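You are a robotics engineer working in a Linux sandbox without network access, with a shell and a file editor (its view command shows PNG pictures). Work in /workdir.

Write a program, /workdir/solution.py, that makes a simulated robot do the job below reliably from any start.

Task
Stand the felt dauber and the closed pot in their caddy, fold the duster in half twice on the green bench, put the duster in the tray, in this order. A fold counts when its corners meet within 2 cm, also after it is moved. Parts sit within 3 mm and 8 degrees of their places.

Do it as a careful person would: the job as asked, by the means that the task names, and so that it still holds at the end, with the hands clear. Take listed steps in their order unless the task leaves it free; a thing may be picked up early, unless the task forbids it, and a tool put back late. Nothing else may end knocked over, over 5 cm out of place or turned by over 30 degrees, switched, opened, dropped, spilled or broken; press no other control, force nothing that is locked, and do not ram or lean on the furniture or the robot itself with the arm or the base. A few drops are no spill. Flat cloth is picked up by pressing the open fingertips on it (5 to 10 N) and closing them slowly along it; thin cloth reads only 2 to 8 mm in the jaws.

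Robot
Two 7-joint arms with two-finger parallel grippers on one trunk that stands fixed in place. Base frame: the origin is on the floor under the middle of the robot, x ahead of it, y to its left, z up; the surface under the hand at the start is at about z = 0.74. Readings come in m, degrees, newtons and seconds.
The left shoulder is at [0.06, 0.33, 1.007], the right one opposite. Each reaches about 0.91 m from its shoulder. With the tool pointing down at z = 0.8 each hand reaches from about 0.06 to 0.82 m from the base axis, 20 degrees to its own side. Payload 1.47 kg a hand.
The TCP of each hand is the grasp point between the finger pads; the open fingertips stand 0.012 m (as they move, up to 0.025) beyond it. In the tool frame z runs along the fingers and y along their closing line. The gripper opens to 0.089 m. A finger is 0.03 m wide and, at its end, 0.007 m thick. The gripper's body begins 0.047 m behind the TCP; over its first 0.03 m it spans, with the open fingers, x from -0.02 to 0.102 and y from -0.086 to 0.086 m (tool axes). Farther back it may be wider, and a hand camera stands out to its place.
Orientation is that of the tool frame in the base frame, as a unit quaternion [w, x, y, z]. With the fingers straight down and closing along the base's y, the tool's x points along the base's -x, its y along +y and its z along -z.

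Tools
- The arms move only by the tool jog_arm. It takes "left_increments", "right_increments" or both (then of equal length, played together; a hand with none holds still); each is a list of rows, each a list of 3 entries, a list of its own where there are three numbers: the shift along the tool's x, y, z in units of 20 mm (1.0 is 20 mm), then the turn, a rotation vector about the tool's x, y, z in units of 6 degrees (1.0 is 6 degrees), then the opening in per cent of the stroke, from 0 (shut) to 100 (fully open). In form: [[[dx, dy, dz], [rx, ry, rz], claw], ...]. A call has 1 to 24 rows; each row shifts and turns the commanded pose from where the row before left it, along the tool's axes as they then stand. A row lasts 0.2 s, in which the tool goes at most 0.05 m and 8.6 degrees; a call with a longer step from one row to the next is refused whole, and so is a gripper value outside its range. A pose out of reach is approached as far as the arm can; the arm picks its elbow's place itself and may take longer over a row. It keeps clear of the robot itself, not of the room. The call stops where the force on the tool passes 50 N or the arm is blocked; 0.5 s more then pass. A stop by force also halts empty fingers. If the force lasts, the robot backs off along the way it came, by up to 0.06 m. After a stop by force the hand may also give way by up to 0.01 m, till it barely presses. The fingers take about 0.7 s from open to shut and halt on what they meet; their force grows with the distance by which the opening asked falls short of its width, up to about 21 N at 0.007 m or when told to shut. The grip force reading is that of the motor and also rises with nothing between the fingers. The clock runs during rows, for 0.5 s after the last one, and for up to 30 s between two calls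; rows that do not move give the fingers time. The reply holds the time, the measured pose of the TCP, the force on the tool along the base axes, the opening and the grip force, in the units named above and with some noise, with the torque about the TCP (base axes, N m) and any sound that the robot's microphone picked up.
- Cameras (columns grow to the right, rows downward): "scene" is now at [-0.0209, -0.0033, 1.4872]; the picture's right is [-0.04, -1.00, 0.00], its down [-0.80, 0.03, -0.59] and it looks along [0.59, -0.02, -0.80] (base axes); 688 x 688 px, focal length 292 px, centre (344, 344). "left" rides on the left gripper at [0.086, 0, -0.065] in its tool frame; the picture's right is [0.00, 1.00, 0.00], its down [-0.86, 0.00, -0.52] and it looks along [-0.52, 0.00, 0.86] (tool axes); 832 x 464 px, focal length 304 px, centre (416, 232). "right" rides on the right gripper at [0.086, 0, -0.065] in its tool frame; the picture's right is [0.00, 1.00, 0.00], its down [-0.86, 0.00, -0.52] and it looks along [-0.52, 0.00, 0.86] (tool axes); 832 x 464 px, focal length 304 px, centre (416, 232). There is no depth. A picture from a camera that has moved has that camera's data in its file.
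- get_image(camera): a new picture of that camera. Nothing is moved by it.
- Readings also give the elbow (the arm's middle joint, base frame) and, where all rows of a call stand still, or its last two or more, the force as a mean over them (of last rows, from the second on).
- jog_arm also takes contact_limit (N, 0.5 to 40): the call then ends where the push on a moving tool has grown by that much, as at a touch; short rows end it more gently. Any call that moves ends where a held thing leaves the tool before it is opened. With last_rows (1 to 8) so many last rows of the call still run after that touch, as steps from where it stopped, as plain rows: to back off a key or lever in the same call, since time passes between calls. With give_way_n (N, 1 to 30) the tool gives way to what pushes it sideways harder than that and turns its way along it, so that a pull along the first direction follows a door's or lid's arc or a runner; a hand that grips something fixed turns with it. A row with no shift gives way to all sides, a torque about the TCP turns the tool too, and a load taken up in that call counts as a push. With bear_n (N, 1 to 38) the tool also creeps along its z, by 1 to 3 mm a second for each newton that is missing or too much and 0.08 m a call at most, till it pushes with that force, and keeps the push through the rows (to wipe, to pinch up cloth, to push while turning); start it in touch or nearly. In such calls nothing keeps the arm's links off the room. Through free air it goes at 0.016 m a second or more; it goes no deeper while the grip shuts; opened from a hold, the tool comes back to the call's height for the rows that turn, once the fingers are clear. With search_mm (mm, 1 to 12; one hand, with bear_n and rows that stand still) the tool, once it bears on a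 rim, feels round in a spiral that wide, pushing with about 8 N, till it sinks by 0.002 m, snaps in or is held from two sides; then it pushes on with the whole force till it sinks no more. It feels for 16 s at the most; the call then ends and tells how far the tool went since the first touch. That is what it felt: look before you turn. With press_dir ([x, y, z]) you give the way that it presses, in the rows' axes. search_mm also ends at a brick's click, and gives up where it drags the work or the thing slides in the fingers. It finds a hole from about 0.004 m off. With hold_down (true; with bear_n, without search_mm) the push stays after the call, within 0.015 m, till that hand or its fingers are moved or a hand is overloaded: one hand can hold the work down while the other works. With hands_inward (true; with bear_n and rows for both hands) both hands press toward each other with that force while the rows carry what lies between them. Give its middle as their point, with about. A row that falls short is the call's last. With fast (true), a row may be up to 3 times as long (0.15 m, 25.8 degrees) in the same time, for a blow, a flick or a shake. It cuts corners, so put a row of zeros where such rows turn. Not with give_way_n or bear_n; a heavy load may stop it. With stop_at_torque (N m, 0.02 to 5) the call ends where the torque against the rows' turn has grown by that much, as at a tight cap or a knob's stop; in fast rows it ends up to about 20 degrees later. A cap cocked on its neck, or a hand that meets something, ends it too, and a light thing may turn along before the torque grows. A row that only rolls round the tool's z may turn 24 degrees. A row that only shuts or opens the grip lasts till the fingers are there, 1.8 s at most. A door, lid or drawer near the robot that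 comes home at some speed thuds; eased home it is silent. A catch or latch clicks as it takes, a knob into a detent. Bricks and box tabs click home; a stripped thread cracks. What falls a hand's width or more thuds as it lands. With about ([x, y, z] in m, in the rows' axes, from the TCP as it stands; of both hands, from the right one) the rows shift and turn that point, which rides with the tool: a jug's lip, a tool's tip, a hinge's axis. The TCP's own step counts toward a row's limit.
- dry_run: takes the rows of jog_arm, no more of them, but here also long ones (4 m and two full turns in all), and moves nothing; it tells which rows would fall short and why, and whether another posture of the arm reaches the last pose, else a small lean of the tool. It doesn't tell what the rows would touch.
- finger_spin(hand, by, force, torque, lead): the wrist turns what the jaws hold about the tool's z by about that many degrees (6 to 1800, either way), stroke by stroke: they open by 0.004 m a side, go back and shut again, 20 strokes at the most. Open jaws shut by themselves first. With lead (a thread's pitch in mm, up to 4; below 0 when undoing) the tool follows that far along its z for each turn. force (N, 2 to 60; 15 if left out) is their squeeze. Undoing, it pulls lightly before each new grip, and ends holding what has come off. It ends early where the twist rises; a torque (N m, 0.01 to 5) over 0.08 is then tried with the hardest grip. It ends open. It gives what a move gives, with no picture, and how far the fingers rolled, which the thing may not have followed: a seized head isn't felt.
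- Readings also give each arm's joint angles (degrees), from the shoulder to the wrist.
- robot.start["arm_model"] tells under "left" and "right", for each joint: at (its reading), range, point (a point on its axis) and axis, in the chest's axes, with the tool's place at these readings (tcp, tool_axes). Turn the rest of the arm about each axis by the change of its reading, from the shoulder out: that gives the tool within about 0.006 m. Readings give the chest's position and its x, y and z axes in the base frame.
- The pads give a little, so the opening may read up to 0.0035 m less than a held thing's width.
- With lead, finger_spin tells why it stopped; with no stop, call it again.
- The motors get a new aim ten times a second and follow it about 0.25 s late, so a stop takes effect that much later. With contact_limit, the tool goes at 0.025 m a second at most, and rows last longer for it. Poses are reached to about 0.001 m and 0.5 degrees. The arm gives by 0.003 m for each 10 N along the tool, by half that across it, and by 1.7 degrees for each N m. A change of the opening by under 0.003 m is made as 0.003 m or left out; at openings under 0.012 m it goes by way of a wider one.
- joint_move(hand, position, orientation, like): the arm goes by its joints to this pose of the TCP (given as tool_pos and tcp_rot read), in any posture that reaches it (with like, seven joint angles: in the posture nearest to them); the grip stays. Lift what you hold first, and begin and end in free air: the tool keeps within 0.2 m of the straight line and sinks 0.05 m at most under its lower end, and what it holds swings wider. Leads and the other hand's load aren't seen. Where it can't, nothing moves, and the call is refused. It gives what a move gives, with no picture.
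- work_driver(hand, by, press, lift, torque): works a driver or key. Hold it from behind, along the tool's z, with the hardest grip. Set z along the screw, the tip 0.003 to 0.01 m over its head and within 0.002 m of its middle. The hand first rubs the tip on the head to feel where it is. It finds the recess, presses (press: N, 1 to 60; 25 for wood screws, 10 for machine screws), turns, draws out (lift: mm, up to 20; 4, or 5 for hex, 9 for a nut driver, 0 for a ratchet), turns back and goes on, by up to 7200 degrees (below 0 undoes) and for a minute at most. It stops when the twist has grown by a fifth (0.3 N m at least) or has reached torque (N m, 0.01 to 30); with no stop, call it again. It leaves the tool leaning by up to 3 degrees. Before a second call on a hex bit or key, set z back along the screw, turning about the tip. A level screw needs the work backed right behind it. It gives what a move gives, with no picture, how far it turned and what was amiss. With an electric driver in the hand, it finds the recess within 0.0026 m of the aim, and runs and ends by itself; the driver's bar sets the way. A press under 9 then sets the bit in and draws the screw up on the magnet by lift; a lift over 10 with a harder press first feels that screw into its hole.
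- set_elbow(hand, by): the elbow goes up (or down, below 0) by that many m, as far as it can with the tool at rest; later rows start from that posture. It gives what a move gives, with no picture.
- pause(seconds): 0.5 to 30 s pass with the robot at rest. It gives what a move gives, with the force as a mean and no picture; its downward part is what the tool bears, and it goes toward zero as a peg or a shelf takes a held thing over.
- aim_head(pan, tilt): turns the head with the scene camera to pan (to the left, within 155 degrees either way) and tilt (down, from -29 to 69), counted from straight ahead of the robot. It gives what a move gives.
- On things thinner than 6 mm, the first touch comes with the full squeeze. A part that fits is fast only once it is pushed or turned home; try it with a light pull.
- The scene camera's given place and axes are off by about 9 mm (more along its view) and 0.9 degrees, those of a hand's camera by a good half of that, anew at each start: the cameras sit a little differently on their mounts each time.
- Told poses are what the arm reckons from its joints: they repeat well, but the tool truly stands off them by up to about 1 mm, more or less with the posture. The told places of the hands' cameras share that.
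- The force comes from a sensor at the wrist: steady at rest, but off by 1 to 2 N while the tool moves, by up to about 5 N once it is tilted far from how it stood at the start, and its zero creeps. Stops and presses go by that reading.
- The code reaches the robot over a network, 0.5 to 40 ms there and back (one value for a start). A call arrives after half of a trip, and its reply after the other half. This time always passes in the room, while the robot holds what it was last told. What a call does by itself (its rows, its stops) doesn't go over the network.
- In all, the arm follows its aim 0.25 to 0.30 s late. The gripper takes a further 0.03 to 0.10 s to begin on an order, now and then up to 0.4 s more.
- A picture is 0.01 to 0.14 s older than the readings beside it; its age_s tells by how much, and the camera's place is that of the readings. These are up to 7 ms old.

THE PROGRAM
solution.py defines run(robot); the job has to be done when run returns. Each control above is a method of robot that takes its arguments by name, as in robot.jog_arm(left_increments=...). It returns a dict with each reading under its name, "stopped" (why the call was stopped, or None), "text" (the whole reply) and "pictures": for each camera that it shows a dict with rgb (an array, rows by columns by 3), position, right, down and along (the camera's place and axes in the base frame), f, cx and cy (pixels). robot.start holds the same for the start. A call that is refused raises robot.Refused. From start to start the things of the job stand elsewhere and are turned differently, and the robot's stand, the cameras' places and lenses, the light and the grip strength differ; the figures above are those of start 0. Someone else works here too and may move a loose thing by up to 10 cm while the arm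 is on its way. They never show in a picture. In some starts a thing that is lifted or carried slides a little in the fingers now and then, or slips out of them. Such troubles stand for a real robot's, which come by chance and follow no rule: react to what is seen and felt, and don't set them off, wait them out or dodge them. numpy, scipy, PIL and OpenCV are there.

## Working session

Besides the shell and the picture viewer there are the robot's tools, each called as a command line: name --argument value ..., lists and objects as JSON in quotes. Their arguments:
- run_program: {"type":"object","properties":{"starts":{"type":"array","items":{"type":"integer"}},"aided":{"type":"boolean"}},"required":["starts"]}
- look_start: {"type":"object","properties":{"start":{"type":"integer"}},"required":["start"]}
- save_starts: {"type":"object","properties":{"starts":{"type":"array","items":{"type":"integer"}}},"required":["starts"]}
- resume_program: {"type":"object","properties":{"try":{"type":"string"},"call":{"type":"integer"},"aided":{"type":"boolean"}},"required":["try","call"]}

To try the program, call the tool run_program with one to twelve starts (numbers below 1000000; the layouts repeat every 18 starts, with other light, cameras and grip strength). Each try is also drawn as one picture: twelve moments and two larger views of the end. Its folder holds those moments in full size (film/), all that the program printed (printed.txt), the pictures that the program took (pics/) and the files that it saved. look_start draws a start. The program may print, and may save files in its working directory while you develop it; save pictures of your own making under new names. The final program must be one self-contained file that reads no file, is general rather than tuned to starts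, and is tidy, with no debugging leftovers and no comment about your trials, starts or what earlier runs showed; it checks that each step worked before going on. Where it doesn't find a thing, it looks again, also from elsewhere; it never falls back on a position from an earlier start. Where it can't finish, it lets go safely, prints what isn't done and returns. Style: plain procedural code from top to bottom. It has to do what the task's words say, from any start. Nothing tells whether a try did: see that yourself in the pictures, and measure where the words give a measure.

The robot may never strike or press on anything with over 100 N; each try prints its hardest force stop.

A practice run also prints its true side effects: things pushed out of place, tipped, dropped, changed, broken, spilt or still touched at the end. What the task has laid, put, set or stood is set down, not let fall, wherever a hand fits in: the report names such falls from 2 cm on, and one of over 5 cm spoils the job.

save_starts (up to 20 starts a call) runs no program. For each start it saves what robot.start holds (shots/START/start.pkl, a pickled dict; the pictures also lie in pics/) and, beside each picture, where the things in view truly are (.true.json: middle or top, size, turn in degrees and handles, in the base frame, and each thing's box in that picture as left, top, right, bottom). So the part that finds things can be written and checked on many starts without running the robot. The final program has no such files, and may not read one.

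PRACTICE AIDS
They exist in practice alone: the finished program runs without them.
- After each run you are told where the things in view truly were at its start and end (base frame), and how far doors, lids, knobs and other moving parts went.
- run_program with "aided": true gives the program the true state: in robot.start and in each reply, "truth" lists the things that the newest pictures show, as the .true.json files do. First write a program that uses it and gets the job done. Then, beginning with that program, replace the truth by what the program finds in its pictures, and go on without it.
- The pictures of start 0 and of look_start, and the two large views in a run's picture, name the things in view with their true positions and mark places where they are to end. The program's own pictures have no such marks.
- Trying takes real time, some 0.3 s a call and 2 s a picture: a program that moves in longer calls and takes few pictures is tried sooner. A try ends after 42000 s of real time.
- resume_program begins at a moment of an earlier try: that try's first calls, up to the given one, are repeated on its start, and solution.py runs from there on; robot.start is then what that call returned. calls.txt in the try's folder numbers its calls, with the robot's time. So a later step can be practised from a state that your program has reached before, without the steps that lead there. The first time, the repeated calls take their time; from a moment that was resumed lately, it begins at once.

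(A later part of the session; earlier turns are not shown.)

run_program --starts '[344,346,319,331,330,294,274,321,339,340,342,322]' --aided true

```text
start 344: the program ran to its end; ended at 459 s after 266 calls; force stops 0; side effects: none; picture: runs/186_start344/film.png
truly, at the start (base frame, m): caddy middle [0.46, -0.245, 0.748], turned -75.0 degrees; turned pot middle [0.45, -0.071, 0.759], turned 76.0 degrees; turned lid middle [0.348, -0.209, 0.756], turned -109.0 degrees; felt dauber middle [0.335, -0.069, 0.767], turned -178.0 degrees; duster middle [0.507, 0.125, 0.756], its own corners [[0.525, 0.175, 0.741], [0.609, 0.163, 0.755], [0.42, 0.036, 0.741], [0.459, 0.19, 0.741]], 27% lying open; green bench top [0.64, -0.32, 0.74], turned 180.0 degrees; tray top [0.649, -0.207, 0.745], turned -81.0 degrees; maple pillar middle [0.412, -0.373, 0.822], turned -90.0 degrees; maple pillar middle [0.412, -0.421, 0.822], turned -90.0 degrees; red candle middle [0.358, -0.373, 0.78], turned -90.0 degrees; maple pillar middle [0.412, -0.469, 0.822], turned -90.0 degrees; red candle middle [0.358, -0.421, 0.78], turned -90.0 degrees; maple pillar middle [0.412, -0.517, 0.822], turned -90.0 degrees; red candle middle [0.358, -0.469, 0.78], turned -90.0 degrees; pillar rack middle [0.385, -0.445, 0.752], turned -90.0 degrees; red candle middle [0.358, -0.517, 0.78], turned -90.0 degrees
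truly, at the end (base frame, m): caddy middle [0.461, -0.244, 0.748], turned -75.0 degrees; turned pot middle [0.455, -0.217, 0.763], turned 77.0 degrees; turned lid middle [0.455, -0.217, 0.79], turned -109.0 degrees; felt dauber middle [0.473, -0.285, 0.771], turned -178.0 degrees; duster middle [0.658, -0.225, 0.749], its own corners [[0.604, -0.14, 0.75], [0.601, -0.14, 0.746], [0.6, -0.138, 0.749], [0.603, -0.134, 0.748]], 25% lying open; green bench top [0.64, -0.32, 0.74], turned 180.0 degrees; tray top [0.652, -0.213, 0.745], turned -82.0 degrees; maple pillar middle [0.412, -0.517, 0.822], turned -90.0 degrees; maple pillar middle [0.412, -0.469, 0.822], turned -90.0 degrees; maple pillar middle [0.412, -0.421, 0.822], turned -90.0 degrees; turned tree middle [0.358, -0.596, 0.783], turned -90.0 degrees; red candle middle [0.358, -0.517, 0.78], turned -90.0 degrees; turned tree middle [0.358, -0.643, 0.783], turned -90.0 degrees; red candle middle [0.358, -0.469, 0.78], turned -90.0 degrees; maple pillar middle [0.412, -0.373, 0.822], turned -90.0 degrees; fan shaft middle [0.358, -0.784, 0.825], turned -90.0 degrees
truly, parts that move: postal carton back bottom flap turns from 90 (shut) to 0 (open) degrees: 0 at the start, 0 to 0 on the way, 0 at the end; postal carton right wall turns from 90 (shut) to 0 (open) degrees: 2 at the start, 2 to 2 on the way, 2 at the end; postal carton back wall turns from 90 (shut) to 0 (open) degrees: 178 at the start, 178 to 178 on the way, 178 at the end; postal carton back top flap turns from 90 (shut) to 0 (open) degrees: 0 at the start, 0 to 0 on the way, 0 at the end; postal carton front bottom flap turns from 90 (shut) to 0 (open) degrees: 0 at the start, 0 to 0 on the way, 0 at the end; postal carton left bottom flap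 turns from 90 (shut) to 0 (open) degrees: 0 at the start, 0 to 0 on the way, 0 at the end; postal carton left wall turns from 90 (shut) to 0 (open) degrees: 2 at the start, 2 to 2 on the way, 2 at the end; postal carton left top flap turns from 90 (shut) to 0 (open) degrees: 0 at the start, 0 to 0 on the way, 0 at the end
Done.

start 346: the program ran to its end; ended at 490 s after 275 calls; force stops 0; side effects: none; picture: runs/186_start346/film.png
truly, at the start (base frame, m): caddy middle [0.518, -0.281, 0.748], turned -90.0 degrees; turned pot middle [0.507, -0.072, 0.759], turned 168.0 degrees; turned lid middle [0.422, -0.22, 0.756], turned -19.0 degrees; felt dauber middle [0.38, -0.342, 0.767], turned 67.0 degrees; duster middle [0.518, 0.073, 0.76], its own corners [[0.546, 0.123, 0.741], [0.608, 0.043, 0.754], [0.413, 0.011, 0.741], [0.496, 0.153, 0.742]], 26% lying open; green bench top [0.69, -0.37, 0.74], turned -180.0 degrees; tray top [0.699, -0.222, 0.745], turned -75.0 degrees; maple pillar middle [0.462, -0.423, 0.822], turned -90.0 degrees; maple pillar middle [0.462, -0.471, 0.822], turned -90.0 degrees; maple pillar middle [0.462, -0.519, 0.822], turned -90.0 degrees; red candle middle [0.408, -0.423, 0.78], turned -90.0 degrees; maple pillar middle [0.462, -0.567, 0.822], turned -90.0 degrees; red candle middle [0.408, -0.471, 0.78], turned -90.0 degrees; red candle middle [0.408, -0.519, 0.78], turned -90.0 degrees; pillar rack middle [0.435, -0.495, 0.752], turned -90.0 degrees; red candle middle [0.408, -0.567, 0.78], turned -90.0 degrees
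truly, at the end (base frame, m): caddy middle [0.518, -0.282, 0.748], turned -90.0 degrees; turned pot middle [0.518, -0.254, 0.763], turned 168.0 degrees; turned lid middle [0.518, -0.254, 0.79], turned -19.0 degrees; felt dauber middle [0.518, -0.325, 0.771], turned 66.0 degrees; duster middle [0.702, -0.252, 0.749], its own corners [[0.639, -0.178, 0.75], [0.629, -0.175, 0.746], [0.629, -0.176, 0.747], [0.629, -0.176, 0.748]], 25% lying open; green bench top [0.69, -0.37, 0.74], turned -180.0 degrees; tray top [0.702, -0.229, 0.745], turned -75.0 degrees; maple pillar middle [0.462, -0.567, 0.822], turned -90.0 degrees; maple pillar middle [0.462, -0.519, 0.822], turned -90.0 degrees; maple pillar middle [0.462, -0.471, 0.822], turned -90.0 degrees; maple pillar middle [0.462, -0.423, 0.822], turned -90.0 degrees; red candle middle [0.408, -0.567, 0.78], turned -90.0 degrees; red candle middle [0.408, -0.519, 0.78], turned -90.0 degrees; turned tree middle [0.408, -0.646, 0.783], turned -90.0 degrees; red candle middle [0.408, -0.471, 0.78], turned -90.0 degrees; turned tree middle [0.408, -0.693, 0.783], turned -90.0 degrees
truly, parts that move: postal carton back bottom flap turns from 90 (shut) to 0 (open) degrees: 0 at the start, 0 to 0 on the way, 0 at the end; postal carton back wall turns from 90 (shut) to 0 (open) degrees: 178 at the start, 178 to 178 on the way, 178 at the end; postal carton back top flap turns from 90 (shut) to 0 (open) degrees: 0 at the start, 0 to 0 on the way, 0 at the end; postal carton right top flap turns from 90 (shut) to 0 (open) degrees: -0 at the start, -0 to -0 on the way, -0 at the end; postal carton front bottom flap turns from 90 (shut) to 0 (open) degrees: 0 at the start, 0 to 0 on the way, 0 at the end; postal carton left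 bottom flap turns from 90 (shut) to 0 (open) degrees: 0 at the start, 0 to 0 on the way, 0 at the end; postal carton left wall turns from 90 (shut) to 0 (open) degrees: 2 at the start, 2 to 2 on the way, 2 at the end; postal carton left top flap turns from 90 (shut) to 0 (open) degrees: 0 at the start, 0 to 0 on the way, 0 at the end
Done.

start 319: the program ran to its end; ended at 476 s after 274 calls; force stops 0; side effects: none; picture: runs/186_start319/film.png
truly, at the start (base frame, m): caddy middle [0.362, -0.253, 0.748], turned -96.0 degrees; turned pot middle [0.344, -0.102, 0.759], turned 115.0 degrees; turned lid middle [0.254, -0.158, 0.756], turned -43.0 degrees; felt dauber middle [0.276, -0.242, 0.767], turned -179.0 degrees; duster middle [0.339, 0.118, 0.756], its own corners [[0.386, 0.134, 0.741], [0.436, 0.073, 0.763], [0.235, 0.087, 0.741], [0.288, 0.209, 0.741]], 29% lying open; green bench top [0.54, -0.32, 0.74], turned -180.0 degrees; tray top [0.554, -0.174, 0.745], turned -108.0 degrees; maple pillar middle [0.312, -0.373, 0.822], turned -90.0 degrees; maple pillar middle [0.312, -0.421, 0.822], turned -90.0 degrees; vane wheel middle [0.478, -0.43, 0.763], turned -90.0 degrees; maple pillar middle [0.312, -0.469, 0.822], turned -90.0 degrees; red candle middle [0.258, -0.373, 0.78], turned -90.0 degrees; pillar rack middle [0.285, -0.445, 0.752], turned -90.0 degrees; tray middle [0.554, -0.174, 0.755], turned -108.0 degrees; pyramid base middle [0.445, -0.64, 0.755], turned -90.0 degrees; red tape gun middle [0.404, 0.45, 0.769], turned 0.0 degrees
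truly, at the end (base frame, m): caddy middle [0.363, -0.252, 0.748], turned -96.0 degrees; turned pot middle [0.367, -0.224, 0.763], turned 115.0 degrees; turned lid middle [0.367, -0.223, 0.79], turned -42.0 degrees; felt dauber middle [0.359, -0.295, 0.771], turned -179.0 degrees; duster middle [0.546, -0.189, 0.748], its own corners [[0.496, -0.098, 0.748], [0.51, -0.096, 0.746], [0.511, -0.1, 0.747], [0.485, -0.093, 0.746]], 27% lying open; green bench top [0.54, -0.32, 0.74], turned -180.0 degrees; tray top [0.554, -0.174, 0.745], turned -108.0 degrees; maple pillar middle [0.312, -0.517, 0.822], turned -90.0 degrees; maple pillar middle [0.312, -0.469, 0.822], turned -90.0 degrees; maple pillar middle [0.312, -0.421, 0.822], turned -90.0 degrees; red tape gun middle [0.404, 0.45, 0.769], turned 0.0 degrees; pyramid base middle [0.445, -0.64, 0.755], turned -90.0 degrees; postal carton right wall middle [0.38, 0.62, 0.744], turned to 2.0 degrees (shut 90.0, open 0.0); maple pillar middle [0.312, -0.373, 0.822], turned -90.0 degrees; postal carton back wall middle [0.38, 0.65, 0.751], turned to 178.0 degrees (shut 90.0, open 0.0); turned tree middle [0.258, -0.596, 0.783], turned -90.0 degrees
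truly, parts that move: postal carton right wall turns from 90 (shut) to 0 (open) degrees: 2 at the start, 2 to 2 on the way, 2 at the end; postal carton back wall turns from 90 (shut) to 0 (open) degrees: 178 at the start, 178 to 178 on the way, 178 at the end; postal carton back top flap turns from 90 (shut) to 0 (open) degrees: 0 at the start, 0 to 0 on the way, 0 at the end; postal carton right bottom flap turns from 90 (shut) to 0 (open) degrees: -0 at the start, -0 to -0 on the way, -0 at the end; postal carton back bottom flap turns from 90 (shut) to 0 (open) degrees: 0 at the start, 0 to 0 on the way, 0 at the end; postal carton left wall turns from 90 (shut) to 0 (open) degrees: 2 at the start, 2 to 2 on the way, 2 at the end; postal carton left top flap turns from 90 (shut) to 0 (open) degrees: 0 at the start, 0 to 0 on the way, 0 at the end; postal carton front bottom flap turns from 90 (shut) to 0 (open) degrees: 0 at the start, 0 to 0 on the way, 0 at the end
Done.

start 331: the program ran to its end; ended at 510 s after 286 calls; force stops 0; side effects: none; picture: runs/186_start331/film.png
truly, at the start (base frame, m): caddy middle [0.339, -0.058, 0.748], turned 94.0 degrees; turned pot middle [0.253, -0.005, 0.759], turned 162.0 degrees; turned lid middle [0.343, -0.228, 0.756], turned 124.0 degrees; felt dauber middle [0.246, -0.236, 0.767], turned 8.0 degrees; duster middle [0.428, 0.191, 0.76], its own corners [[0.462, 0.236, 0.741], [0.516, 0.152, 0.756], [0.332, 0.146, 0.741], [0.406, 0.27, 0.742]], 26% lying open; green bench top [0.54, -0.27, 0.74], turned 180.0 degrees; tray top [0.563, -0.161, 0.745], turned -93.0 degrees; maple pillar middle [0.312, -0.323, 0.822], turned -90.0 degrees; maple pillar middle [0.312, -0.371, 0.822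], turned -90.0 degrees; maple pillar middle [0.312, -0.419, 0.822], turned -90.0 degrees; red candle middle [0.258, -0.323, 0.78], turned -90.0 degrees; maple pillar middle [0.312, -0.467, 0.822], turned -90.0 degrees; red candle middle [0.258, -0.371, 0.78], turned -90.0 degrees; vane wheel middle [0.478, -0.38, 0.763], turned -90.0 degrees; red candle middle [0.258, -0.419, 0.78], turned -90.0 degrees; pillar rack middle [0.285, -0.395, 0.752], turned -90.0 degrees
truly, at the end (base frame, m): caddy middle [0.339, -0.058, 0.748], turned 94.0 degrees; turned pot middle [0.342, -0.086, 0.763], turned 163.0 degrees; turned lid middle [0.342, -0.086, 0.79], turned 124.0 degrees; felt dauber middle [0.336, -0.015, 0.771], turned 10.0 degrees; duster middle [0.54, -0.169, 0.748], its own corners [[0.482, -0.089, 0.748], [0.485, -0.069, 0.746], [0.485, -0.074, 0.747], [0.475, -0.091, 0.747]], 27% lying open; green bench top [0.54, -0.27, 0.74], turned 180.0 degrees; tray top [0.564, -0.167, 0.745], turned -94.0 degrees; maple pillar middle [0.312, -0.467, 0.822], turned -90.0 degrees; red tape gun middle [0.404, 0.5, 0.769], turned 0.0 degrees; maple pillar middle [0.312, -0.419, 0.822], turned -90.0 degrees; pyramid base middle [0.445, -0.59, 0.755], turned -90.0 degrees; fan shaft middle [0.258, -0.734, 0.825], turned -90.0 degrees; turned tree middle [0.258, -0.546, 0.783], turned -90.0 degrees; turned tree middle [0.258, -0.593, 0.783], turned -90.0 degrees; maple pillar middle [0.312, -0.371, 0.822], turned -90.0 degrees; turned tree middle [0.258, -0.64, 0.783], turned -90.0 degrees
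truly, parts that move: postal carton right wall turns from 90 (shut) to 0 (open) degrees: 2 at the start, 2 to 2 on the way, 2 at the end; postal carton back wall turns from 90 (shut) to 0 (open) degrees: 178 at the start, 178 to 178 on the way, 178 at the end; postal carton back top flap turns from 90 (shut) to 0 (open) degrees: 0 at the start, 0 to 0 on the way, 0 at the end; postal carton right bottom flap turns from 90 (shut) to 0 (open) degrees: -0 at the start, -0 to -0 on the way, -0 at the end; postal carton back bottom flap turns from 90 (shut) to 0 (open) degrees: 0 at the start, 0 to 0 on the way, 0 at the end; postal carton left wall turns from 90 (shut) to 0 (open) degrees: 2 at the start, 2 to 2 on the way, 2 at the end; postal carton left top flap turns from 90 (shut) to 0 (open) degrees: 0 at the start, 0 to 0 on the way, 0 at the end
Done.

start 330: the program ran to its end; ended at 621 s after 340 calls; force stops 0; side effects: none; picture: runs/186_start330/film.png
truly, at the start (base frame, m): caddy middle [0.502, -0.127, 0.748], turned -113.0 degrees; turned pot middle [0.394, -0.167, 0.759], turned 98.0 degrees; turned lid middle [0.402, -0.294, 0.756], turned -164.0 degrees; felt dauber middle [0.409, -0.109, 0.767], turned 7.0 degrees; duster middle [0.532, 0.132, 0.764], its own corners [[0.552, 0.165, 0.74], [0.623, 0.13, 0.757], [0.443, 0.057, 0.742], [0.479, 0.193, 0.741]], 25% lying open; green bench top [0.69, -0.32, 0.74], turned 180.0 degrees; tray top [0.704, -0.176, 0.745], turned -94.0 degrees; maple pillar middle [0.462, -0.373, 0.822], turned -90.0 degrees; maple pillar middle [0.462, -0.421, 0.822], turned -90.0 degrees; maple pillar middle [0.462, -0.469, 0.822], turned -90.0 degrees; red candle middle [0.408, -0.373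, 0.78], turned -90.0 degrees; red candle middle [0.408, -0.421, 0.78], turned -90.0 degrees; maple pillar middle [0.462, -0.517, 0.822], turned -90.0 degrees; red candle middle [0.408, -0.469, 0.78], turned -90.0 degrees; pillar rack middle [0.435, -0.445, 0.752], turned -90.0 degrees; red candle middle [0.408, -0.517, 0.78], turned -90.0 degrees
truly, at the end (base frame, m): caddy middle [0.501, -0.126, 0.748], turned -112.0 degrees; turned pot middle [0.512, -0.099, 0.763], turned 98.0 degrees; turned lid middle [0.512, -0.099, 0.79], turned -164.0 degrees; felt dauber middle [0.486, -0.165, 0.771], turned 8.0 degrees; duster middle [0.704, -0.202, 0.751], its own corners [[0.671, -0.101, 0.75], [0.666, -0.103, 0.758], [0.687, -0.106, 0.75], [0.674, -0.129, 0.747]], 24% lying open; green bench top [0.69, -0.32, 0.74], turned 180.0 degrees; tray top [0.705, -0.188, 0.745], turned -94.0 degrees; maple pillar middle [0.462, -0.517, 0.822], turned -90.0 degrees; maple pillar middle [0.462, -0.469, 0.822], turned -90.0 degrees; maple pillar middle [0.462, -0.421, 0.822], turned -90.0 degrees; turned tree middle [0.408, -0.596, 0.783], turned -90.0 degrees; red candle middle [0.408, -0.517, 0.78], turned -90.0 degrees; turned tree middle [0.408, -0.643, 0.783], turned -90.0 degrees; red candle middle [0.408, -0.469, 0.78], turned -90.0 degrees; fan shaft middle [0.408, -0.784, 0.825], turned -90.0 degrees; maple pillar middle [0.462, -0.373, 0.822], turned -90.0 degrees
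truly, parts that move: postal carton right bottom flap turns from 90 (shut) to 0 (open) degrees: -0 at the start, -0 to -0 on the way, -0 at the end; postal carton back bottom flap turns from 90 (shut) to 0 (open) degrees: 0 at the start, 0 to 0 on the way, 0 at the end; postal carton right wall turns from 90 (shut) to 0 (open) degrees: 2 at the start, 2 to 2 on the way, 2 at the end; postal carton back wall turns from 90 (shut) to 0 (open) degrees: 178 at the start, 178 to 178 on the way, 178 at the end; postal carton back top flap turns from 90 (shut) to 0 (open) degrees: 0 at the start, 0 to 0 on the way, 0 at the end; postal carton front bottom flap turns from 90 (shut) to 0 (open) degrees: 0 at the start, 0 to 0 on the way, 0 at the end; postal carton left bottom flap turns from 90 (shut) to 0 (open) degrees: 0 at the start, 0 to 0 on the way, 0 at the end; postal carton left wall turns from 90 (shut) to 0 (open) degrees: 2 at the start, 2 to 2 on the way, 2 at the end
Done.

start 294: the program ran to its end; ended at 777 s after 416 calls; force stops 0; side effects: none; picture: runs/186_start294/film.png
truly, at the start (base frame, m): caddy middle [0.502, -0.127, 0.748], turned -113.0 degrees; turned pot middle [0.394, -0.167, 0.759], turned 98.0 degrees; turned lid middle [0.402, -0.294, 0.756], turned -164.0 degrees; felt dauber middle [0.409, -0.109, 0.767], turned 7.0 degrees; duster middle [0.532, 0.132, 0.764], its own corners [[0.552, 0.165, 0.74], [0.623, 0.13, 0.757], [0.443, 0.057, 0.742], [0.479, 0.193, 0.741]], 25% lying open; green bench top [0.69, -0.32, 0.74], turned 180.0 degrees; tray top [0.704, -0.176, 0.745], turned -94.0 degrees; maple pillar middle [0.462, -0.373, 0.822], turned -90.0 degrees; maple pillar middle [0.462, -0.421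, 0.822], turned -90.0 degrees; red candle middle [0.408, -0.373, 0.78], turned -90.0 degrees; red candle middle [0.408, -0.421, 0.78], turned -90.0 degrees; maple pillar middle [0.462, -0.469, 0.822], turned -90.0 degrees; red candle middle [0.408, -0.469, 0.78], turned -90.0 degrees; pillar rack middle [0.435, -0.445, 0.752], turned -90.0 degrees; maple pillar middle [0.462, -0.517, 0.822], turned -90.0 degrees; red candle middle [0.408, -0.517, 0.78], turned -90.0 degrees
truly, at the end (base frame, m): caddy middle [0.501, -0.127, 0.748], turned -113.0 degrees; turned pot middle [0.512, -0.101, 0.763], turned 99.0 degrees; turned lid middle [0.512, -0.101, 0.79], turned -154.0 degrees; felt dauber middle [0.485, -0.166, 0.771], turned 9.0 degrees; duster middle [0.562, 0.141, 0.745], its own corners [[0.705, -0.001, 0.741], [0.427, 0.094, 0.746], [0.418, 0.272, 0.752], [0.713, 0.256, 0.751]], 76% lying open; green bench top [0.69, -0.32, 0.74], turned 180.0 degrees; tray top [0.704, -0.176, 0.745], turned -94.0 degrees; maple pillar middle [0.462, -0.517, 0.822], turned -90.0 degrees; maple pillar middle [0.462, -0.469, 0.822], turned -90.0 degrees; maple pillar middle [0.462, -0.421, 0.822], turned -90.0 degrees; turned tree middle [0.408, -0.596, 0.783], turned -90.0 degrees; red candle middle [0.408, -0.517, 0.78], turned -90.0 degrees; turned tree middle [0.408, -0.643, 0.783], turned -90.0 degrees; red candle middle [0.408, -0.469, 0.78], turned -90.0 degrees; fan shaft middle [0.408, -0.784, 0.825], turned -90.0 degrees; maple pillar middle [0.462, -0.373, 0.822], turned -90.0 degrees
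truly, parts that move: postal carton right bottom flap turns from 90 (shut) to 0 (open) degrees: -0 at the start, -0 to -0 on the way, -0 at the end; postal carton back bottom flap turns from 90 (shut) to 0 (open) degrees: 0 at the start, 0 to 0 on the way, 0 at the end; postal carton back wall turns from 90 (shut) to 0 (open) degrees: 178 at the start, 178 to 178 on the way, 178 at the end; postal carton back top flap turns from 90 (shut) to 0 (open) degrees: 0 at the start, 0 to 0 on the way, 0 at the end; postal carton front bottom flap turns from 90 (shut) to 0 (open) degrees: 0 at the start, 0 to 0 on the way, 0 at the end; postal carton left bottom flap turns from 90 (shut) to 0 (open) degrees: 0 at the start, 0 to 0 on the way, 0 at the end; postal carton left wall turns from 90 (shut) to 0 (open) degrees: 2 at the start, 2 to 2 on the way, 2 at the end
Not done: time.

start 274: the program ran to its end; ended at 439 s after 252 calls; force stops 0; side effects: none; picture: runs/186_start274/film.png
truly, at the start (base frame, m): caddy middle [0.518, -0.281, 0.748], turned -90.0 degrees; turned pot middle [0.507, -0.072, 0.759], turned 168.0 degrees; turned lid middle [0.422, -0.22, 0.756], turned -19.0 degrees; felt dauber middle [0.38, -0.342, 0.767], turned 67.0 degrees; duster middle [0.518, 0.073, 0.76], its own corners [[0.546, 0.123, 0.741], [0.608, 0.043, 0.754], [0.413, 0.011, 0.741], [0.496, 0.153, 0.742]], 26% lying open; green bench top [0.69, -0.37, 0.74], turned -180.0 degrees; tray top [0.699, -0.222, 0.745], turned -75.0 degrees; maple pillar middle [0.462, -0.423, 0.822], turned -90.0 degrees; maple pillar middle [0.462, -0.471, 0.822], turned -90.0 degrees; maple pillar middle [0.462, -0.519, 0.822], turned -90.0 degrees; red candle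 middle [0.408, -0.423, 0.78], turned -90.0 degrees; maple pillar middle [0.462, -0.567, 0.822], turned -90.0 degrees; red candle middle [0.408, -0.471, 0.78], turned -90.0 degrees; vane wheel middle [0.628, -0.48, 0.763], turned -90.0 degrees; pillar rack middle [0.435, -0.495, 0.752], turned -90.0 degrees; red candle middle [0.408, -0.519, 0.78], turned -90.0 degrees
truly, at the end (base frame, m): caddy middle [0.517, -0.282, 0.748], turned -90.0 degrees; turned pot middle [0.518, -0.254, 0.763], turned 169.0 degrees; turned lid middle [0.518, -0.254, 0.79], turned -19.0 degrees; felt dauber middle [0.517, -0.325, 0.771], turned 67.0 degrees; duster middle [0.704, -0.238, 0.748], its own corners [[0.65, -0.152, 0.751], [0.642, -0.155, 0.748], [0.642, -0.156, 0.749], [0.64, -0.15, 0.75]], 25% lying open; green bench top [0.69, -0.37, 0.74], turned -180.0 degrees; tray top [0.702, -0.229, 0.745], turned -76.0 degrees; maple pillar middle [0.462, -0.567, 0.822], turned -90.0 degrees; maple pillar middle [0.462, -0.519, 0.822], turned -90.0 degrees; maple pillar middle [0.462, -0.471, 0.822], turned -90.0 degrees; maple pillar middle [0.462, -0.423, 0.822], turned -90.0 degrees; red candle middle [0.408, -0.567, 0.78], turned -90.0 degrees; red candle middle [0.408, -0.519, 0.78], turned -90.0 degrees; turned tree middle [0.408, -0.646, 0.783], turned -90.0 degrees; red candle middle [0.408, -0.471, 0.78], turned -90.0 degrees; turned tree middle [0.408, -0.693, 0.783], turned -90.0 degrees
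truly, parts that move: postal carton back bottom flap turns from 90 (shut) to 0 (open) degrees: 0 at the start, 0 to 0 on the way, 0 at the end; postal carton back wall turns from 90 (shut) to 0 (open) degrees: 178 at the start, 178 to 178 on the way, 178 at the end; postal carton back top flap turns from 90 (shut) to 0 (open) degrees: 0 at the start, 0 to 0 on the way, 0 at the end; postal carton front bottom flap turns from 90 (shut) to 0 (open) degrees: 0 at the start, 0 to 0 on the way, 0 at the end; postal carton left bottom flap turns from 90 (shut) to 0 (open) degrees: 0 at the start, 0 to 0 on the way, 0 at the end; postal carton left wall turns from 90 (shut) to 0 (open) degrees: 2 at the start, 2 to 2 on the way, 2 at the end; postal carton left top flap turns from 90 (shut) to 0 (open) degrees: 0 at the start, 0 to 0 on the way, 0 at the end
Done.

start 321: the program ran to its end; ended at 599 s after 325 calls; force stops 0; side effects: none; picture: runs/186_start321/film.png
truly, at the start (base frame, m): caddy middle [0.438, -0.146, 0.748], turned -92.0 degrees; turned pot middle [0.386, 0.039, 0.759], turned -133.0 degrees; turned lid middle [0.35, -0.149, 0.756], turned -88.0 degrees; felt dauber middle [0.357, -0.258, 0.767], turned -164.0 degrees; duster middle [0.46, 0.248, 0.757], its own corners [[0.49, 0.302, 0.741], [0.559, 0.223, 0.763], [0.369, 0.167, 0.741], [0.426, 0.317, 0.741]], 28% lying open; green bench top [0.64, -0.27, 0.74], turned 180.0 degrees; tray top [0.633, -0.104, 0.745], turned -96.0 degrees; maple pillar middle [0.412, -0.323, 0.822], turned -90.0 degrees; maple pillar middle [0.412, -0.371, 0.822], turned -90.0 degrees; red candle middle [0.358, -0.323, 0.78], turned -90.0 degrees; maple pillar middle [0.412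, -0.419, 0.822], turned -90.0 degrees; red candle middle [0.358, -0.371, 0.78], turned -90.0 degrees; maple pillar middle [0.412, -0.467, 0.822], turned -90.0 degrees; red candle middle [0.358, -0.419, 0.78], turned -90.0 degrees; pillar rack middle [0.385, -0.395, 0.752], turned -90.0 degrees; red tape gun middle [0.504, 0.5, 0.769], turned 0.0 degrees
truly, at the end (base frame, m): caddy middle [0.438, -0.146, 0.748], turned -92.0 degrees; turned pot middle [0.44, -0.118, 0.763], turned -132.0 degrees; turned lid middle [0.44, -0.118, 0.79], turned -88.0 degrees; felt dauber middle [0.436, -0.189, 0.771], turned -167.0 degrees; duster middle [0.636, -0.122, 0.75], its own corners [[0.588, -0.03, 0.75], [0.585, -0.037, 0.76], [0.589, -0.032, 0.746], [0.589, -0.029, 0.746]], 24% lying open; green bench top [0.64, -0.27, 0.74], turned 180.0 degrees; tray top [0.633, -0.104, 0.745], turned -96.0 degrees; maple pillar middle [0.412, -0.467, 0.822], turned -90.0 degrees; fan shaft middle [0.358, -0.734, 0.825], turned -90.0 degrees; maple pillar middle [0.412, -0.419, 0.822], turned -90.0 degrees; turned tree middle [0.358, -0.546, 0.783], turned -90.0 degrees; turned tree middle [0.358, -0.593, 0.783], turned -90.0 degrees; turned tree middle [0.358, -0.64, 0.783], turned -90.0 degrees; red candle middle [0.358, -0.467, 0.78], turned -90.0 degrees; maple pillar middle [0.412, -0.371, 0.822], turned -90.0 degrees; turned tree middle [0.358, -0.687, 0.783], turned -90.0 degrees
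truly, parts that move: postal carton right wall turns from 90 (shut) to 0 (open) degrees: 2 at the start, 2 to 2 on the way, 2 at the end; postal carton back bottom flap turns from 90 (shut) to 0 (open) degrees: 0 at the start, 0 to 0 on the way, 0 at the end; postal carton back wall turns from 90 (shut) to 0 (open) degrees: 178 at the start, 178 to 178 on the way, 178 at the end; postal carton back top flap turns from 90 (shut) to 0 (open) degrees: 0 at the start, 0 to 0 on the way, 0 at the end; postal carton front bottom flap turns from 90 (shut) to 0 (open) degrees: 0 at the start, 0 to 0 on the way, 0 at the end; postal carton left bottom flap turns from 90 (shut) to 0 (open) degrees: 0 at the start, 0 to 0 on the way, 0 at the end
Done.

start 339: the program ran to its end; ended at 536 s after 318 calls; force stops 0; side effects: none; picture: runs/186_start339/film.png
truly, at the start (base frame, m): caddy middle [0.438, -0.146, 0.748], turned -92.0 degrees; turned pot middle [0.386, 0.039, 0.759], turned -133.0 degrees; turned lid middle [0.35, -0.149, 0.756], turned -88.0 degrees; felt dauber middle [0.357, -0.258, 0.767], turned -164.0 degrees; duster middle [0.46, 0.248, 0.757], its own corners [[0.49, 0.302, 0.741], [0.559, 0.223, 0.763], [0.369, 0.167, 0.741], [0.426, 0.317, 0.741]], 28% lying open; green bench top [0.64, -0.27, 0.74], turned 180.0 degrees; tray top [0.633, -0.104, 0.745], turned -96.0 degrees; maple pillar middle [0.412, -0.323, 0.822], turned -90.0 degrees; maple pillar middle [0.412, -0.371, 0.822], turned -90.0 degrees; red candle middle [0.358, -0.323, 0.78], turned -90.0 degrees; maple pillar middle [0.412, -0.419, 0.822], turned -90.0 degrees; tray middle [0.633, -0.104, 0.755], turned -96.0 degrees; vane wheel middle [0.578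, -0.38, 0.763], turned -90.0 degrees; red candle middle [0.358, -0.371, 0.78], turned -90.0 degrees; maple pillar middle [0.412, -0.467, 0.822], turned -90.0 degrees; pillar rack middle [0.385, -0.395, 0.752], turned -90.0 degrees
truly, at the end (base frame, m): caddy middle [0.439, -0.146, 0.748], turned -92.0 degrees; turned pot middle [0.44, -0.118, 0.763], turned -133.0 degrees; turned lid middle [0.44, -0.117, 0.79], turned -87.0 degrees; felt dauber middle [0.437, -0.189, 0.771], turned -165.0 degrees; duster middle [0.612, -0.099, 0.749], its own corners [[0.553, -0.024, 0.757], [0.551, -0.007, 0.747], [0.552, -0.011, 0.748], [0.544, -0.023, 0.751]], 27% lying open; green bench top [0.64, -0.27, 0.74], turned 180.0 degrees; tray top [0.633, -0.104, 0.745], turned -96.0 degrees; maple pillar middle [0.412, -0.467, 0.822], turned -90.0 degrees; fan shaft middle [0.358, -0.734, 0.825], turned -90.0 degrees; maple pillar middle [0.412, -0.419, 0.822], turned -90.0 degrees; turned tree middle [0.358, -0.546, 0.783], turned -90.0 degrees; turned tree middle [0.358, -0.593, 0.783], turned -90.0 degrees; turned tree middle [0.358, -0.64, 0.783], turned -90.0 degrees; red candle middle [0.358, -0.467, 0.78], turned -90.0 degrees; maple pillar middle [0.412, -0.371, 0.822], turned -90.0 degrees; turned tree middle [0.358, -0.687, 0.783], turned -90.0 degrees
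truly, parts that move: postal carton back bottom flap turns from 90 (shut) to 0 (open) degrees: 0 at the start, 0 to 0 on the way, 0 at the end; postal carton back wall turns from 90 (shut) to 0 (open) degrees: 178 at the start, 178 to 178 on the way, 178 at the end; postal carton back top flap turns from 90 (shut) to 0 (open) degrees: 0 at the start, 0 to 0 on the way, 0 at the end; postal carton front bottom flap turns from 90 (shut) to 0 (open) degrees: 0 at the start, 0 to 0 on the way, 0 at the end; postal carton left bottom flap turns from 90 (shut) to 0 (open) degrees: 0 at the start, 0 to 0 on the way, 0 at the end
Not done: time.

start 340: the program ran to its end; ended at 524 s after 299 calls; force stops 0; side effects: none; picture: runs/186_start340/film.png
truly, at the start (base frame, m): caddy middle [0.443, -0.146, 0.748], turned -100.0 degrees; turned pot middle [0.346, -0.168, 0.759], turned 165.0 degrees; turned lid middle [0.419, -0.015, 0.756], turned 44.0 degrees; felt dauber middle [0.394, -0.253, 0.767], turned -131.0 degrees; duster middle [0.442, 0.207, 0.754], its own corners [[0.511, 0.195, 0.742], [0.531, 0.154, 0.761], [0.318, 0.185, 0.741], [0.442, 0.3, 0.741]], 30% lying open; green bench top [0.64, -0.27, 0.74], turned 180.0 degrees; tray top [0.642, -0.118, 0.745], turned -76.0 degrees; maple pillar middle [0.412, -0.323, 0.822], turned -90.0 degrees; maple pillar middle [0.412, -0.371, 0.822], turned -90.0 degrees; red candle middle [0.358, -0.323, 0.78], turned -90.0 degrees; maple pillar middle [0.412, -0.419, 0.822], turned -90.0 degrees; red candle middle [0.358, -0.371, 0.78], turned -90.0 degrees; maple pillar middle [0.412, -0.467, 0.822], turned -90.0 degrees; red candle middle [0.358, -0.419, 0.78], turned -90.0 degrees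; pillar rack middle [0.385, -0.395, 0.752], turned -90.0 degrees; red candle middle [0.358, -0.467, 0.78], turned -90.0 degrees
truly, at the end (base frame, m): caddy middle [0.444, -0.145, 0.748], turned -100.0 degrees; turned pot middle [0.449, -0.117, 0.763], turned 168.0 degrees; turned lid middle [0.449, -0.117, 0.79], turned 44.0 degrees; felt dauber middle [0.436, -0.187, 0.771], turned -133.0 degrees; duster middle [0.654, -0.134, 0.749], its own corners [[0.598, -0.049, 0.749], [0.607, -0.045, 0.746], [0.603, -0.047, 0.747], [0.592, -0.045, 0.747]], 25% lying open; green bench top [0.64, -0.27, 0.74], turned 180.0 degrees; tray top [0.647, -0.129, 0.745], turned -76.0 degrees; maple pillar middle [0.412, -0.467, 0.822], turned -90.0 degrees; fan shaft middle [0.358, -0.734, 0.825], turned -90.0 degrees; maple pillar middle [0.412, -0.419, 0.822], turned -90.0 degrees; turned tree middle [0.358, -0.546, 0.783], turned -90.0 degrees; turned tree middle [0.358, -0.593, 0.783], turned -90.0 degrees; turned tree middle [0.358, -0.64, 0.783], turned -90.0 degrees; red candle middle [0.358, -0.467, 0.78], turned -90.0 degrees; maple pillar middle [0.412, -0.371, 0.822], turned -90.0 degrees; turned tree middle [0.358, -0.687, 0.783], turned -90.0 degrees
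truly, parts that move: postal carton back bottom flap turns from 90 (shut) to 0 (open) degrees: 0 at the start, 0 to 0 on the way, 0 at the end; postal carton back wall turns from 90 (shut) to 0 (open) degrees: 178 at the start, 178 to 178 on the way, 178 at the end; postal carton back top flap turns from 90 (shut) to 0 (open) degrees: 0 at the start, 0 to 0 on the way, 0 at the end; postal carton front bottom flap turns from 90 (shut) to 0 (open) degrees: 0 at the start, 0 to 0 on the way, 0 at the end; postal carton left bottom flap turns from 90 (shut) to 0 (open) degrees: 0 at the start, 0 to 0 on the way, 0 at the end
Done.

start 342: the program ran to its end; ended at 460 s after 264 calls; force stops 0; side effects: none; picture: runs/186_start342/film.png
truly, at the start (base frame, m): caddy middle [0.496, -0.263, 0.748], turned -86.0 degrees; turned pot middle [0.501, -0.103, 0.759], turned -87.0 degrees; turned lid middle [0.41, -0.083, 0.756], turned -51.0 degrees; felt dauber middle [0.403, -0.231, 0.767], turned -127.0 degrees; duster middle [0.547, 0.089, 0.759], its own corners [[0.579, 0.126, 0.743], [0.646, 0.093, 0.761], [0.447, 0.03, 0.741], [0.511, 0.157, 0.744]], 25% lying open; green bench top [0.69, -0.37, 0.74], turned 180.0 degrees; tray top [0.69, -0.236, 0.745], turned -115.0 degrees; maple pillar middle [0.462, -0.423, 0.822], turned -90.0 degrees; maple pillar middle [0.462, -0.471, 0.822], turned -90.0 degrees; red candle middle [0.408, -0.423, 0.78], turned -90.0 degrees; maple pillar middle [0.462, -0.519, 0.822], turned -90.0 degrees; red candle middle [0.408, -0.471, 0.78], turned -90.0 degrees; pillar rack middle [0.435, -0.495, 0.752], turned -90.0 degrees; red candle middle [0.408, -0.519, 0.78], turned -90.0 degrees; tray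 middle [0.69, -0.236, 0.755], turned -115.0 degrees; maple pillar middle [0.462, -0.567, 0.822], turned -90.0 degrees
truly, at the end (base frame, m): caddy middle [0.497, -0.263, 0.748], turned -86.0 degrees; turned pot middle [0.496, -0.234, 0.763], turned -87.0 degrees; turned lid middle [0.496, -0.235, 0.79], turned -52.0 degrees; felt dauber middle [0.5, -0.306, 0.771], turned -127.0 degrees; duster middle [0.679, -0.257, 0.75], its own corners [[0.645, -0.159, 0.746], [0.646, -0.162, 0.754], [0.646, -0.162, 0.755], [0.647, -0.16, 0.764]], 24% lying open; green bench top [0.69, -0.37, 0.74], turned 180.0 degrees; tray top [0.69, -0.24, 0.745], turned -115.0 degrees; maple pillar middle [0.462, -0.567, 0.822], turned -90.0 degrees; maple pillar middle [0.462, -0.519, 0.822], turned -90.0 degrees; maple pillar middle [0.462, -0.471, 0.822], turned -90.0 degrees; maple pillar middle [0.462, -0.423, 0.822], turned -90.0 degrees; red candle middle [0.408, -0.567, 0.78], turned -90.0 degrees; red candle middle [0.408, -0.519, 0.78], turned -90.0 degrees; turned tree middle [0.408, -0.646, 0.783], turned -90.0 degrees; red candle middle [0.408, -0.471, 0.78], turned -90.0 degrees; turned tree middle [0.408, -0.693, 0.783], turned -90.0 degrees
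truly, parts that move: postal carton back bottom flap turns from 90 (shut) to 0 (open) degrees: 0 at the start, 0 to 0 on the way, 0 at the end; postal carton back wall turns from 90 (shut) to 0 (open) degrees: 178 at the start, 178 to 178 on the way, 178 at the end; postal carton back top flap turns from 90 (shut) to 0 (open) degrees: 0 at the start, 0 to 0 on the way, 0 at the end; postal carton front bottom flap turns from 90 (shut) to 0 (open) degrees: 0 at the start, 0 to 0 on the way, 0 at the end; postal carton left bottom flap turns from 90 (shut) to 0 (open) degrees: 0 at the start, 0 to 0 on the way, 0 at the end; postal carton left wall turns from 90 (shut) to 0 (open) degrees: 2 at the start, 2 to 2 on the way, 2 at the end; postal carton left top flap turns from 90 (shut) to 0 (open) degrees: 0 at the start, 0 to 0 on the way, 0 at the end
Done.

start 322: the program ran to its end; ended at 512 s after 300 calls; force stops 0; side effects: none; picture: runs/186_start322/film.png
truly, at the start (base frame, m): caddy middle [0.443, -0.146, 0.748], turned -100.0 degrees; turned pot middle [0.346, -0.168, 0.759], turned 165.0 degrees; turned lid middle [0.419, -0.015, 0.756], turned 44.0 degrees; felt dauber middle [0.394, -0.253, 0.767], turned -131.0 degrees; duster middle [0.442, 0.207, 0.754], its own corners [[0.511, 0.195, 0.742], [0.531, 0.154, 0.761], [0.318, 0.185, 0.741], [0.442, 0.3, 0.741]], 30% lying open; green bench top [0.64, -0.27, 0.74], turned 180.0 degrees; tray top [0.642, -0.118, 0.745], turned -76.0 degrees; maple pillar middle [0.412, -0.323, 0.822], turned -90.0 degrees; maple pillar middle [0.412, -0.371, 0.822], turned -90.0 degrees; red candle middle [0.358, -0.323, 0.78], turned -90.0 degrees; maple pillar middle [0.412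, -0.419, 0.822], turned -90.0 degrees; red candle middle [0.358, -0.371, 0.78], turned -90.0 degrees; maple pillar middle [0.412, -0.467, 0.822], turned -90.0 degrees; red candle middle [0.358, -0.419, 0.78], turned -90.0 degrees; pillar rack middle [0.385, -0.395, 0.752], turned -90.0 degrees; tray middle [0.642, -0.118, 0.755], turned -76.0 degrees
truly, at the end (base frame, m): caddy middle [0.444, -0.147, 0.748], turned -100.0 degrees; turned pot middle [0.448, -0.119, 0.763], turned 167.0 degrees; turned lid middle [0.449, -0.119, 0.79], turned 44.0 degrees; felt dauber middle [0.436, -0.19, 0.771], turned -131.0 degrees; duster middle [0.648, -0.136, 0.748], its own corners [[0.597, -0.059, 0.755], [0.584, -0.046, 0.746], [0.586, -0.056, 0.75], [0.581, -0.057, 0.75]], 26% lying open; green bench top [0.64, -0.27, 0.74], turned 180.0 degrees; tray top [0.647, -0.127, 0.745], turned -76.0 degrees; maple pillar middle [0.412, -0.467, 0.822], turned -90.0 degrees; fan shaft middle [0.358, -0.734, 0.825], turned -90.0 degrees; maple pillar middle [0.412, -0.419, 0.822], turned -90.0 degrees; turned tree middle [0.358, -0.546, 0.783], turned -90.0 degrees; turned tree middle [0.358, -0.593, 0.783], turned -90.0 degrees; turned tree middle [0.358, -0.64, 0.783], turned -90.0 degrees; red candle middle [0.358, -0.467, 0.78], turned -90.0 degrees; maple pillar middle [0.412, -0.371, 0.822], turned -90.0 degrees; turned tree middle [0.358, -0.687, 0.783], turned -90.0 degrees
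truly, parts that move: postal carton right bottom flap turns from 90 (shut) to 0 (open) degrees: -0 at the start, -0 to -0 on the way, -0 at the end; postal carton back bottom flap turns from 90 (shut) to 0 (open) degrees: 0 at the start, 0 to 0 on the way, 0 at the end; postal carton back wall turns from 90 (shut) to 0 (open) degrees: 178 at the start, 178 to 178 on the way, 178 at the end; postal carton back top flap turns from 90 (shut) to 0 (open) degrees: 0 at the start, 0 to 0 on the way, 0 at the end; postal carton front bottom flap turns from 90 (shut) to 0 (open) degrees: 0 at the start, 0 to 0 on the way, 0 at the end; postal carton left bottom flap turns from 90 (shut) to 0 (open) degrees: 0 at the start, 0 to 0 on the way, 0 at the end
Done.
```

```bash
cd /workdir; ls runs | tail -15; for s in 319 331 330 294 322 339; do echo "== $s"; grep -E "CHECK|STAG|EARS|DRAW_IN|EDGE|IRON|FORCED|BEFORE" runs/186_start$s/log.txt | cut -c1-220; done
```

```text
185_start345
185_start346
185_start347
186_start274
186_start294
186_start319
186_start321
186_start322
186_start330
186_start331
186_start339
186_start340
186_start342
186_start344
186_start346
== 319
t321 EARS [] 0
t344 EDGE42 5.6>5.6
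t358 BEFORE gap 60 (-1 -2 1)(-5 -43 32)(-5 -44 40)
t377 CHECK gap 33 (-2 30 0)(-2 14 1)(-1 -3 1)
t382 STAG 17 (-8 15) gap 33
t408 IRON  
t415 CHECK gap 33 (2 31 0)(-1 -2 1)(1 22 2)
t419 STAG 7 (-3 6) gap 33
t440 EDGE50 5.6>5.6
t456 DRAW_IN  
t461 CHECK gap 27 (-7 24 0)(-3 -3 1)(-7 12 2)
t463 STAG 8 (-3 8) gap 27
== 331
t334 EARS [] 0
t360 EDGE42 5.8>5.8
t375 BEFORE gap 7 (5 1 0)(3 5 1)(-1 -0 4)
t405 CHECK gap 7 (6 1 0)(5 5 1)(6 -1 2)
t410 STAG 6 (-5 3) gap 7
t432 EDGE50 2.9>2.9
t448 DRAW_IN  
t453 CHECK gap 25 (-5 -2 1)(-25 0 1)(-23 -10 3)
t456 STAG 23 (23 3) gap 25
t475 CHECK gap 25 (-4 -1 1)(-25 1 1)(-22 -6 3)
t478 STAG 34 (34 3) gap 25
t497 CHECK gap 24 (-5 -2 1)(-24 1 1)(-20 -5 2)
t500 STAG 18 (18 1) gap 24
== 330
t503 EARS [] 0
t527 EDGE42 8.8>4.0
t542 BEFORE gap 45 (23 3 3)(27 -3 26)(22 -22 33)
t560 CHECK gap 39 (-5 -17 0)(-34 -20 1)(-7 6 4)
t565 STAG 12 (6 -10) gap 39
t586 EDGE50 8.4>8.4
t604 DRAW_IN  
t608 CHECK gap 29 (3 -16 0)(-23 -16 -3)(-4 3 8)
t610 STAG 9 (7 -5) gap 29
== 294
t770 EARS [] 0.006
== 322
t348 EARS [] 0
t372 EDGE42 6.8>6.8
t388 BEFORE gap 17 (-5 -5 2)(3 2 2)(0 -13 9)
t417 CHECK gap 16 (-5 -5 1)(3 2 2)(0 -12 8)
t422 STAG 13 (2 13) gap 16
t442 EDGE50 2.9>2.9
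t460 DRAW_IN  
t464 CHECK gap 23 (-9 -5 4)(-11 1 5)(-13 -17 8)
t467 STAG 20 (15 12) gap 23
t499 CHECK gap 20 (-9 -4 4)(-11 1 4)(-10 -15 9)
t502 STAG 17 (13 11) gap 20
== 339
t338 EARS [] 0.003
t364 EDGE42 8.1>4.5
t379 BEFORE gap 15 (2 -4 0)(8 2 4)(4 -11 9)
t408 CHECK gap 13 (1 -5 0)(8 -0 4)(4 -11 5)
t412 STAG 10 (4 9) gap 13
t435 EDGE50 2.8>2.8
t451 DRAW_IN  
t455 CHECK gap 28 (-4 -2 1)(-18 3 4)(-23 -14 9)
t458 STAG 29 (27 11) gap 28
t477 CHECK gap 22 (-5 -1 1)(-18 4 4)(-20 -8 6)
t479 STAG 22 (21 4) gap 22
t499 CHECK gap 20 (-4 -2 1)(-17 4 4)(-16 -5 10)
t501 STAG 19 (19 1) gap 20
```

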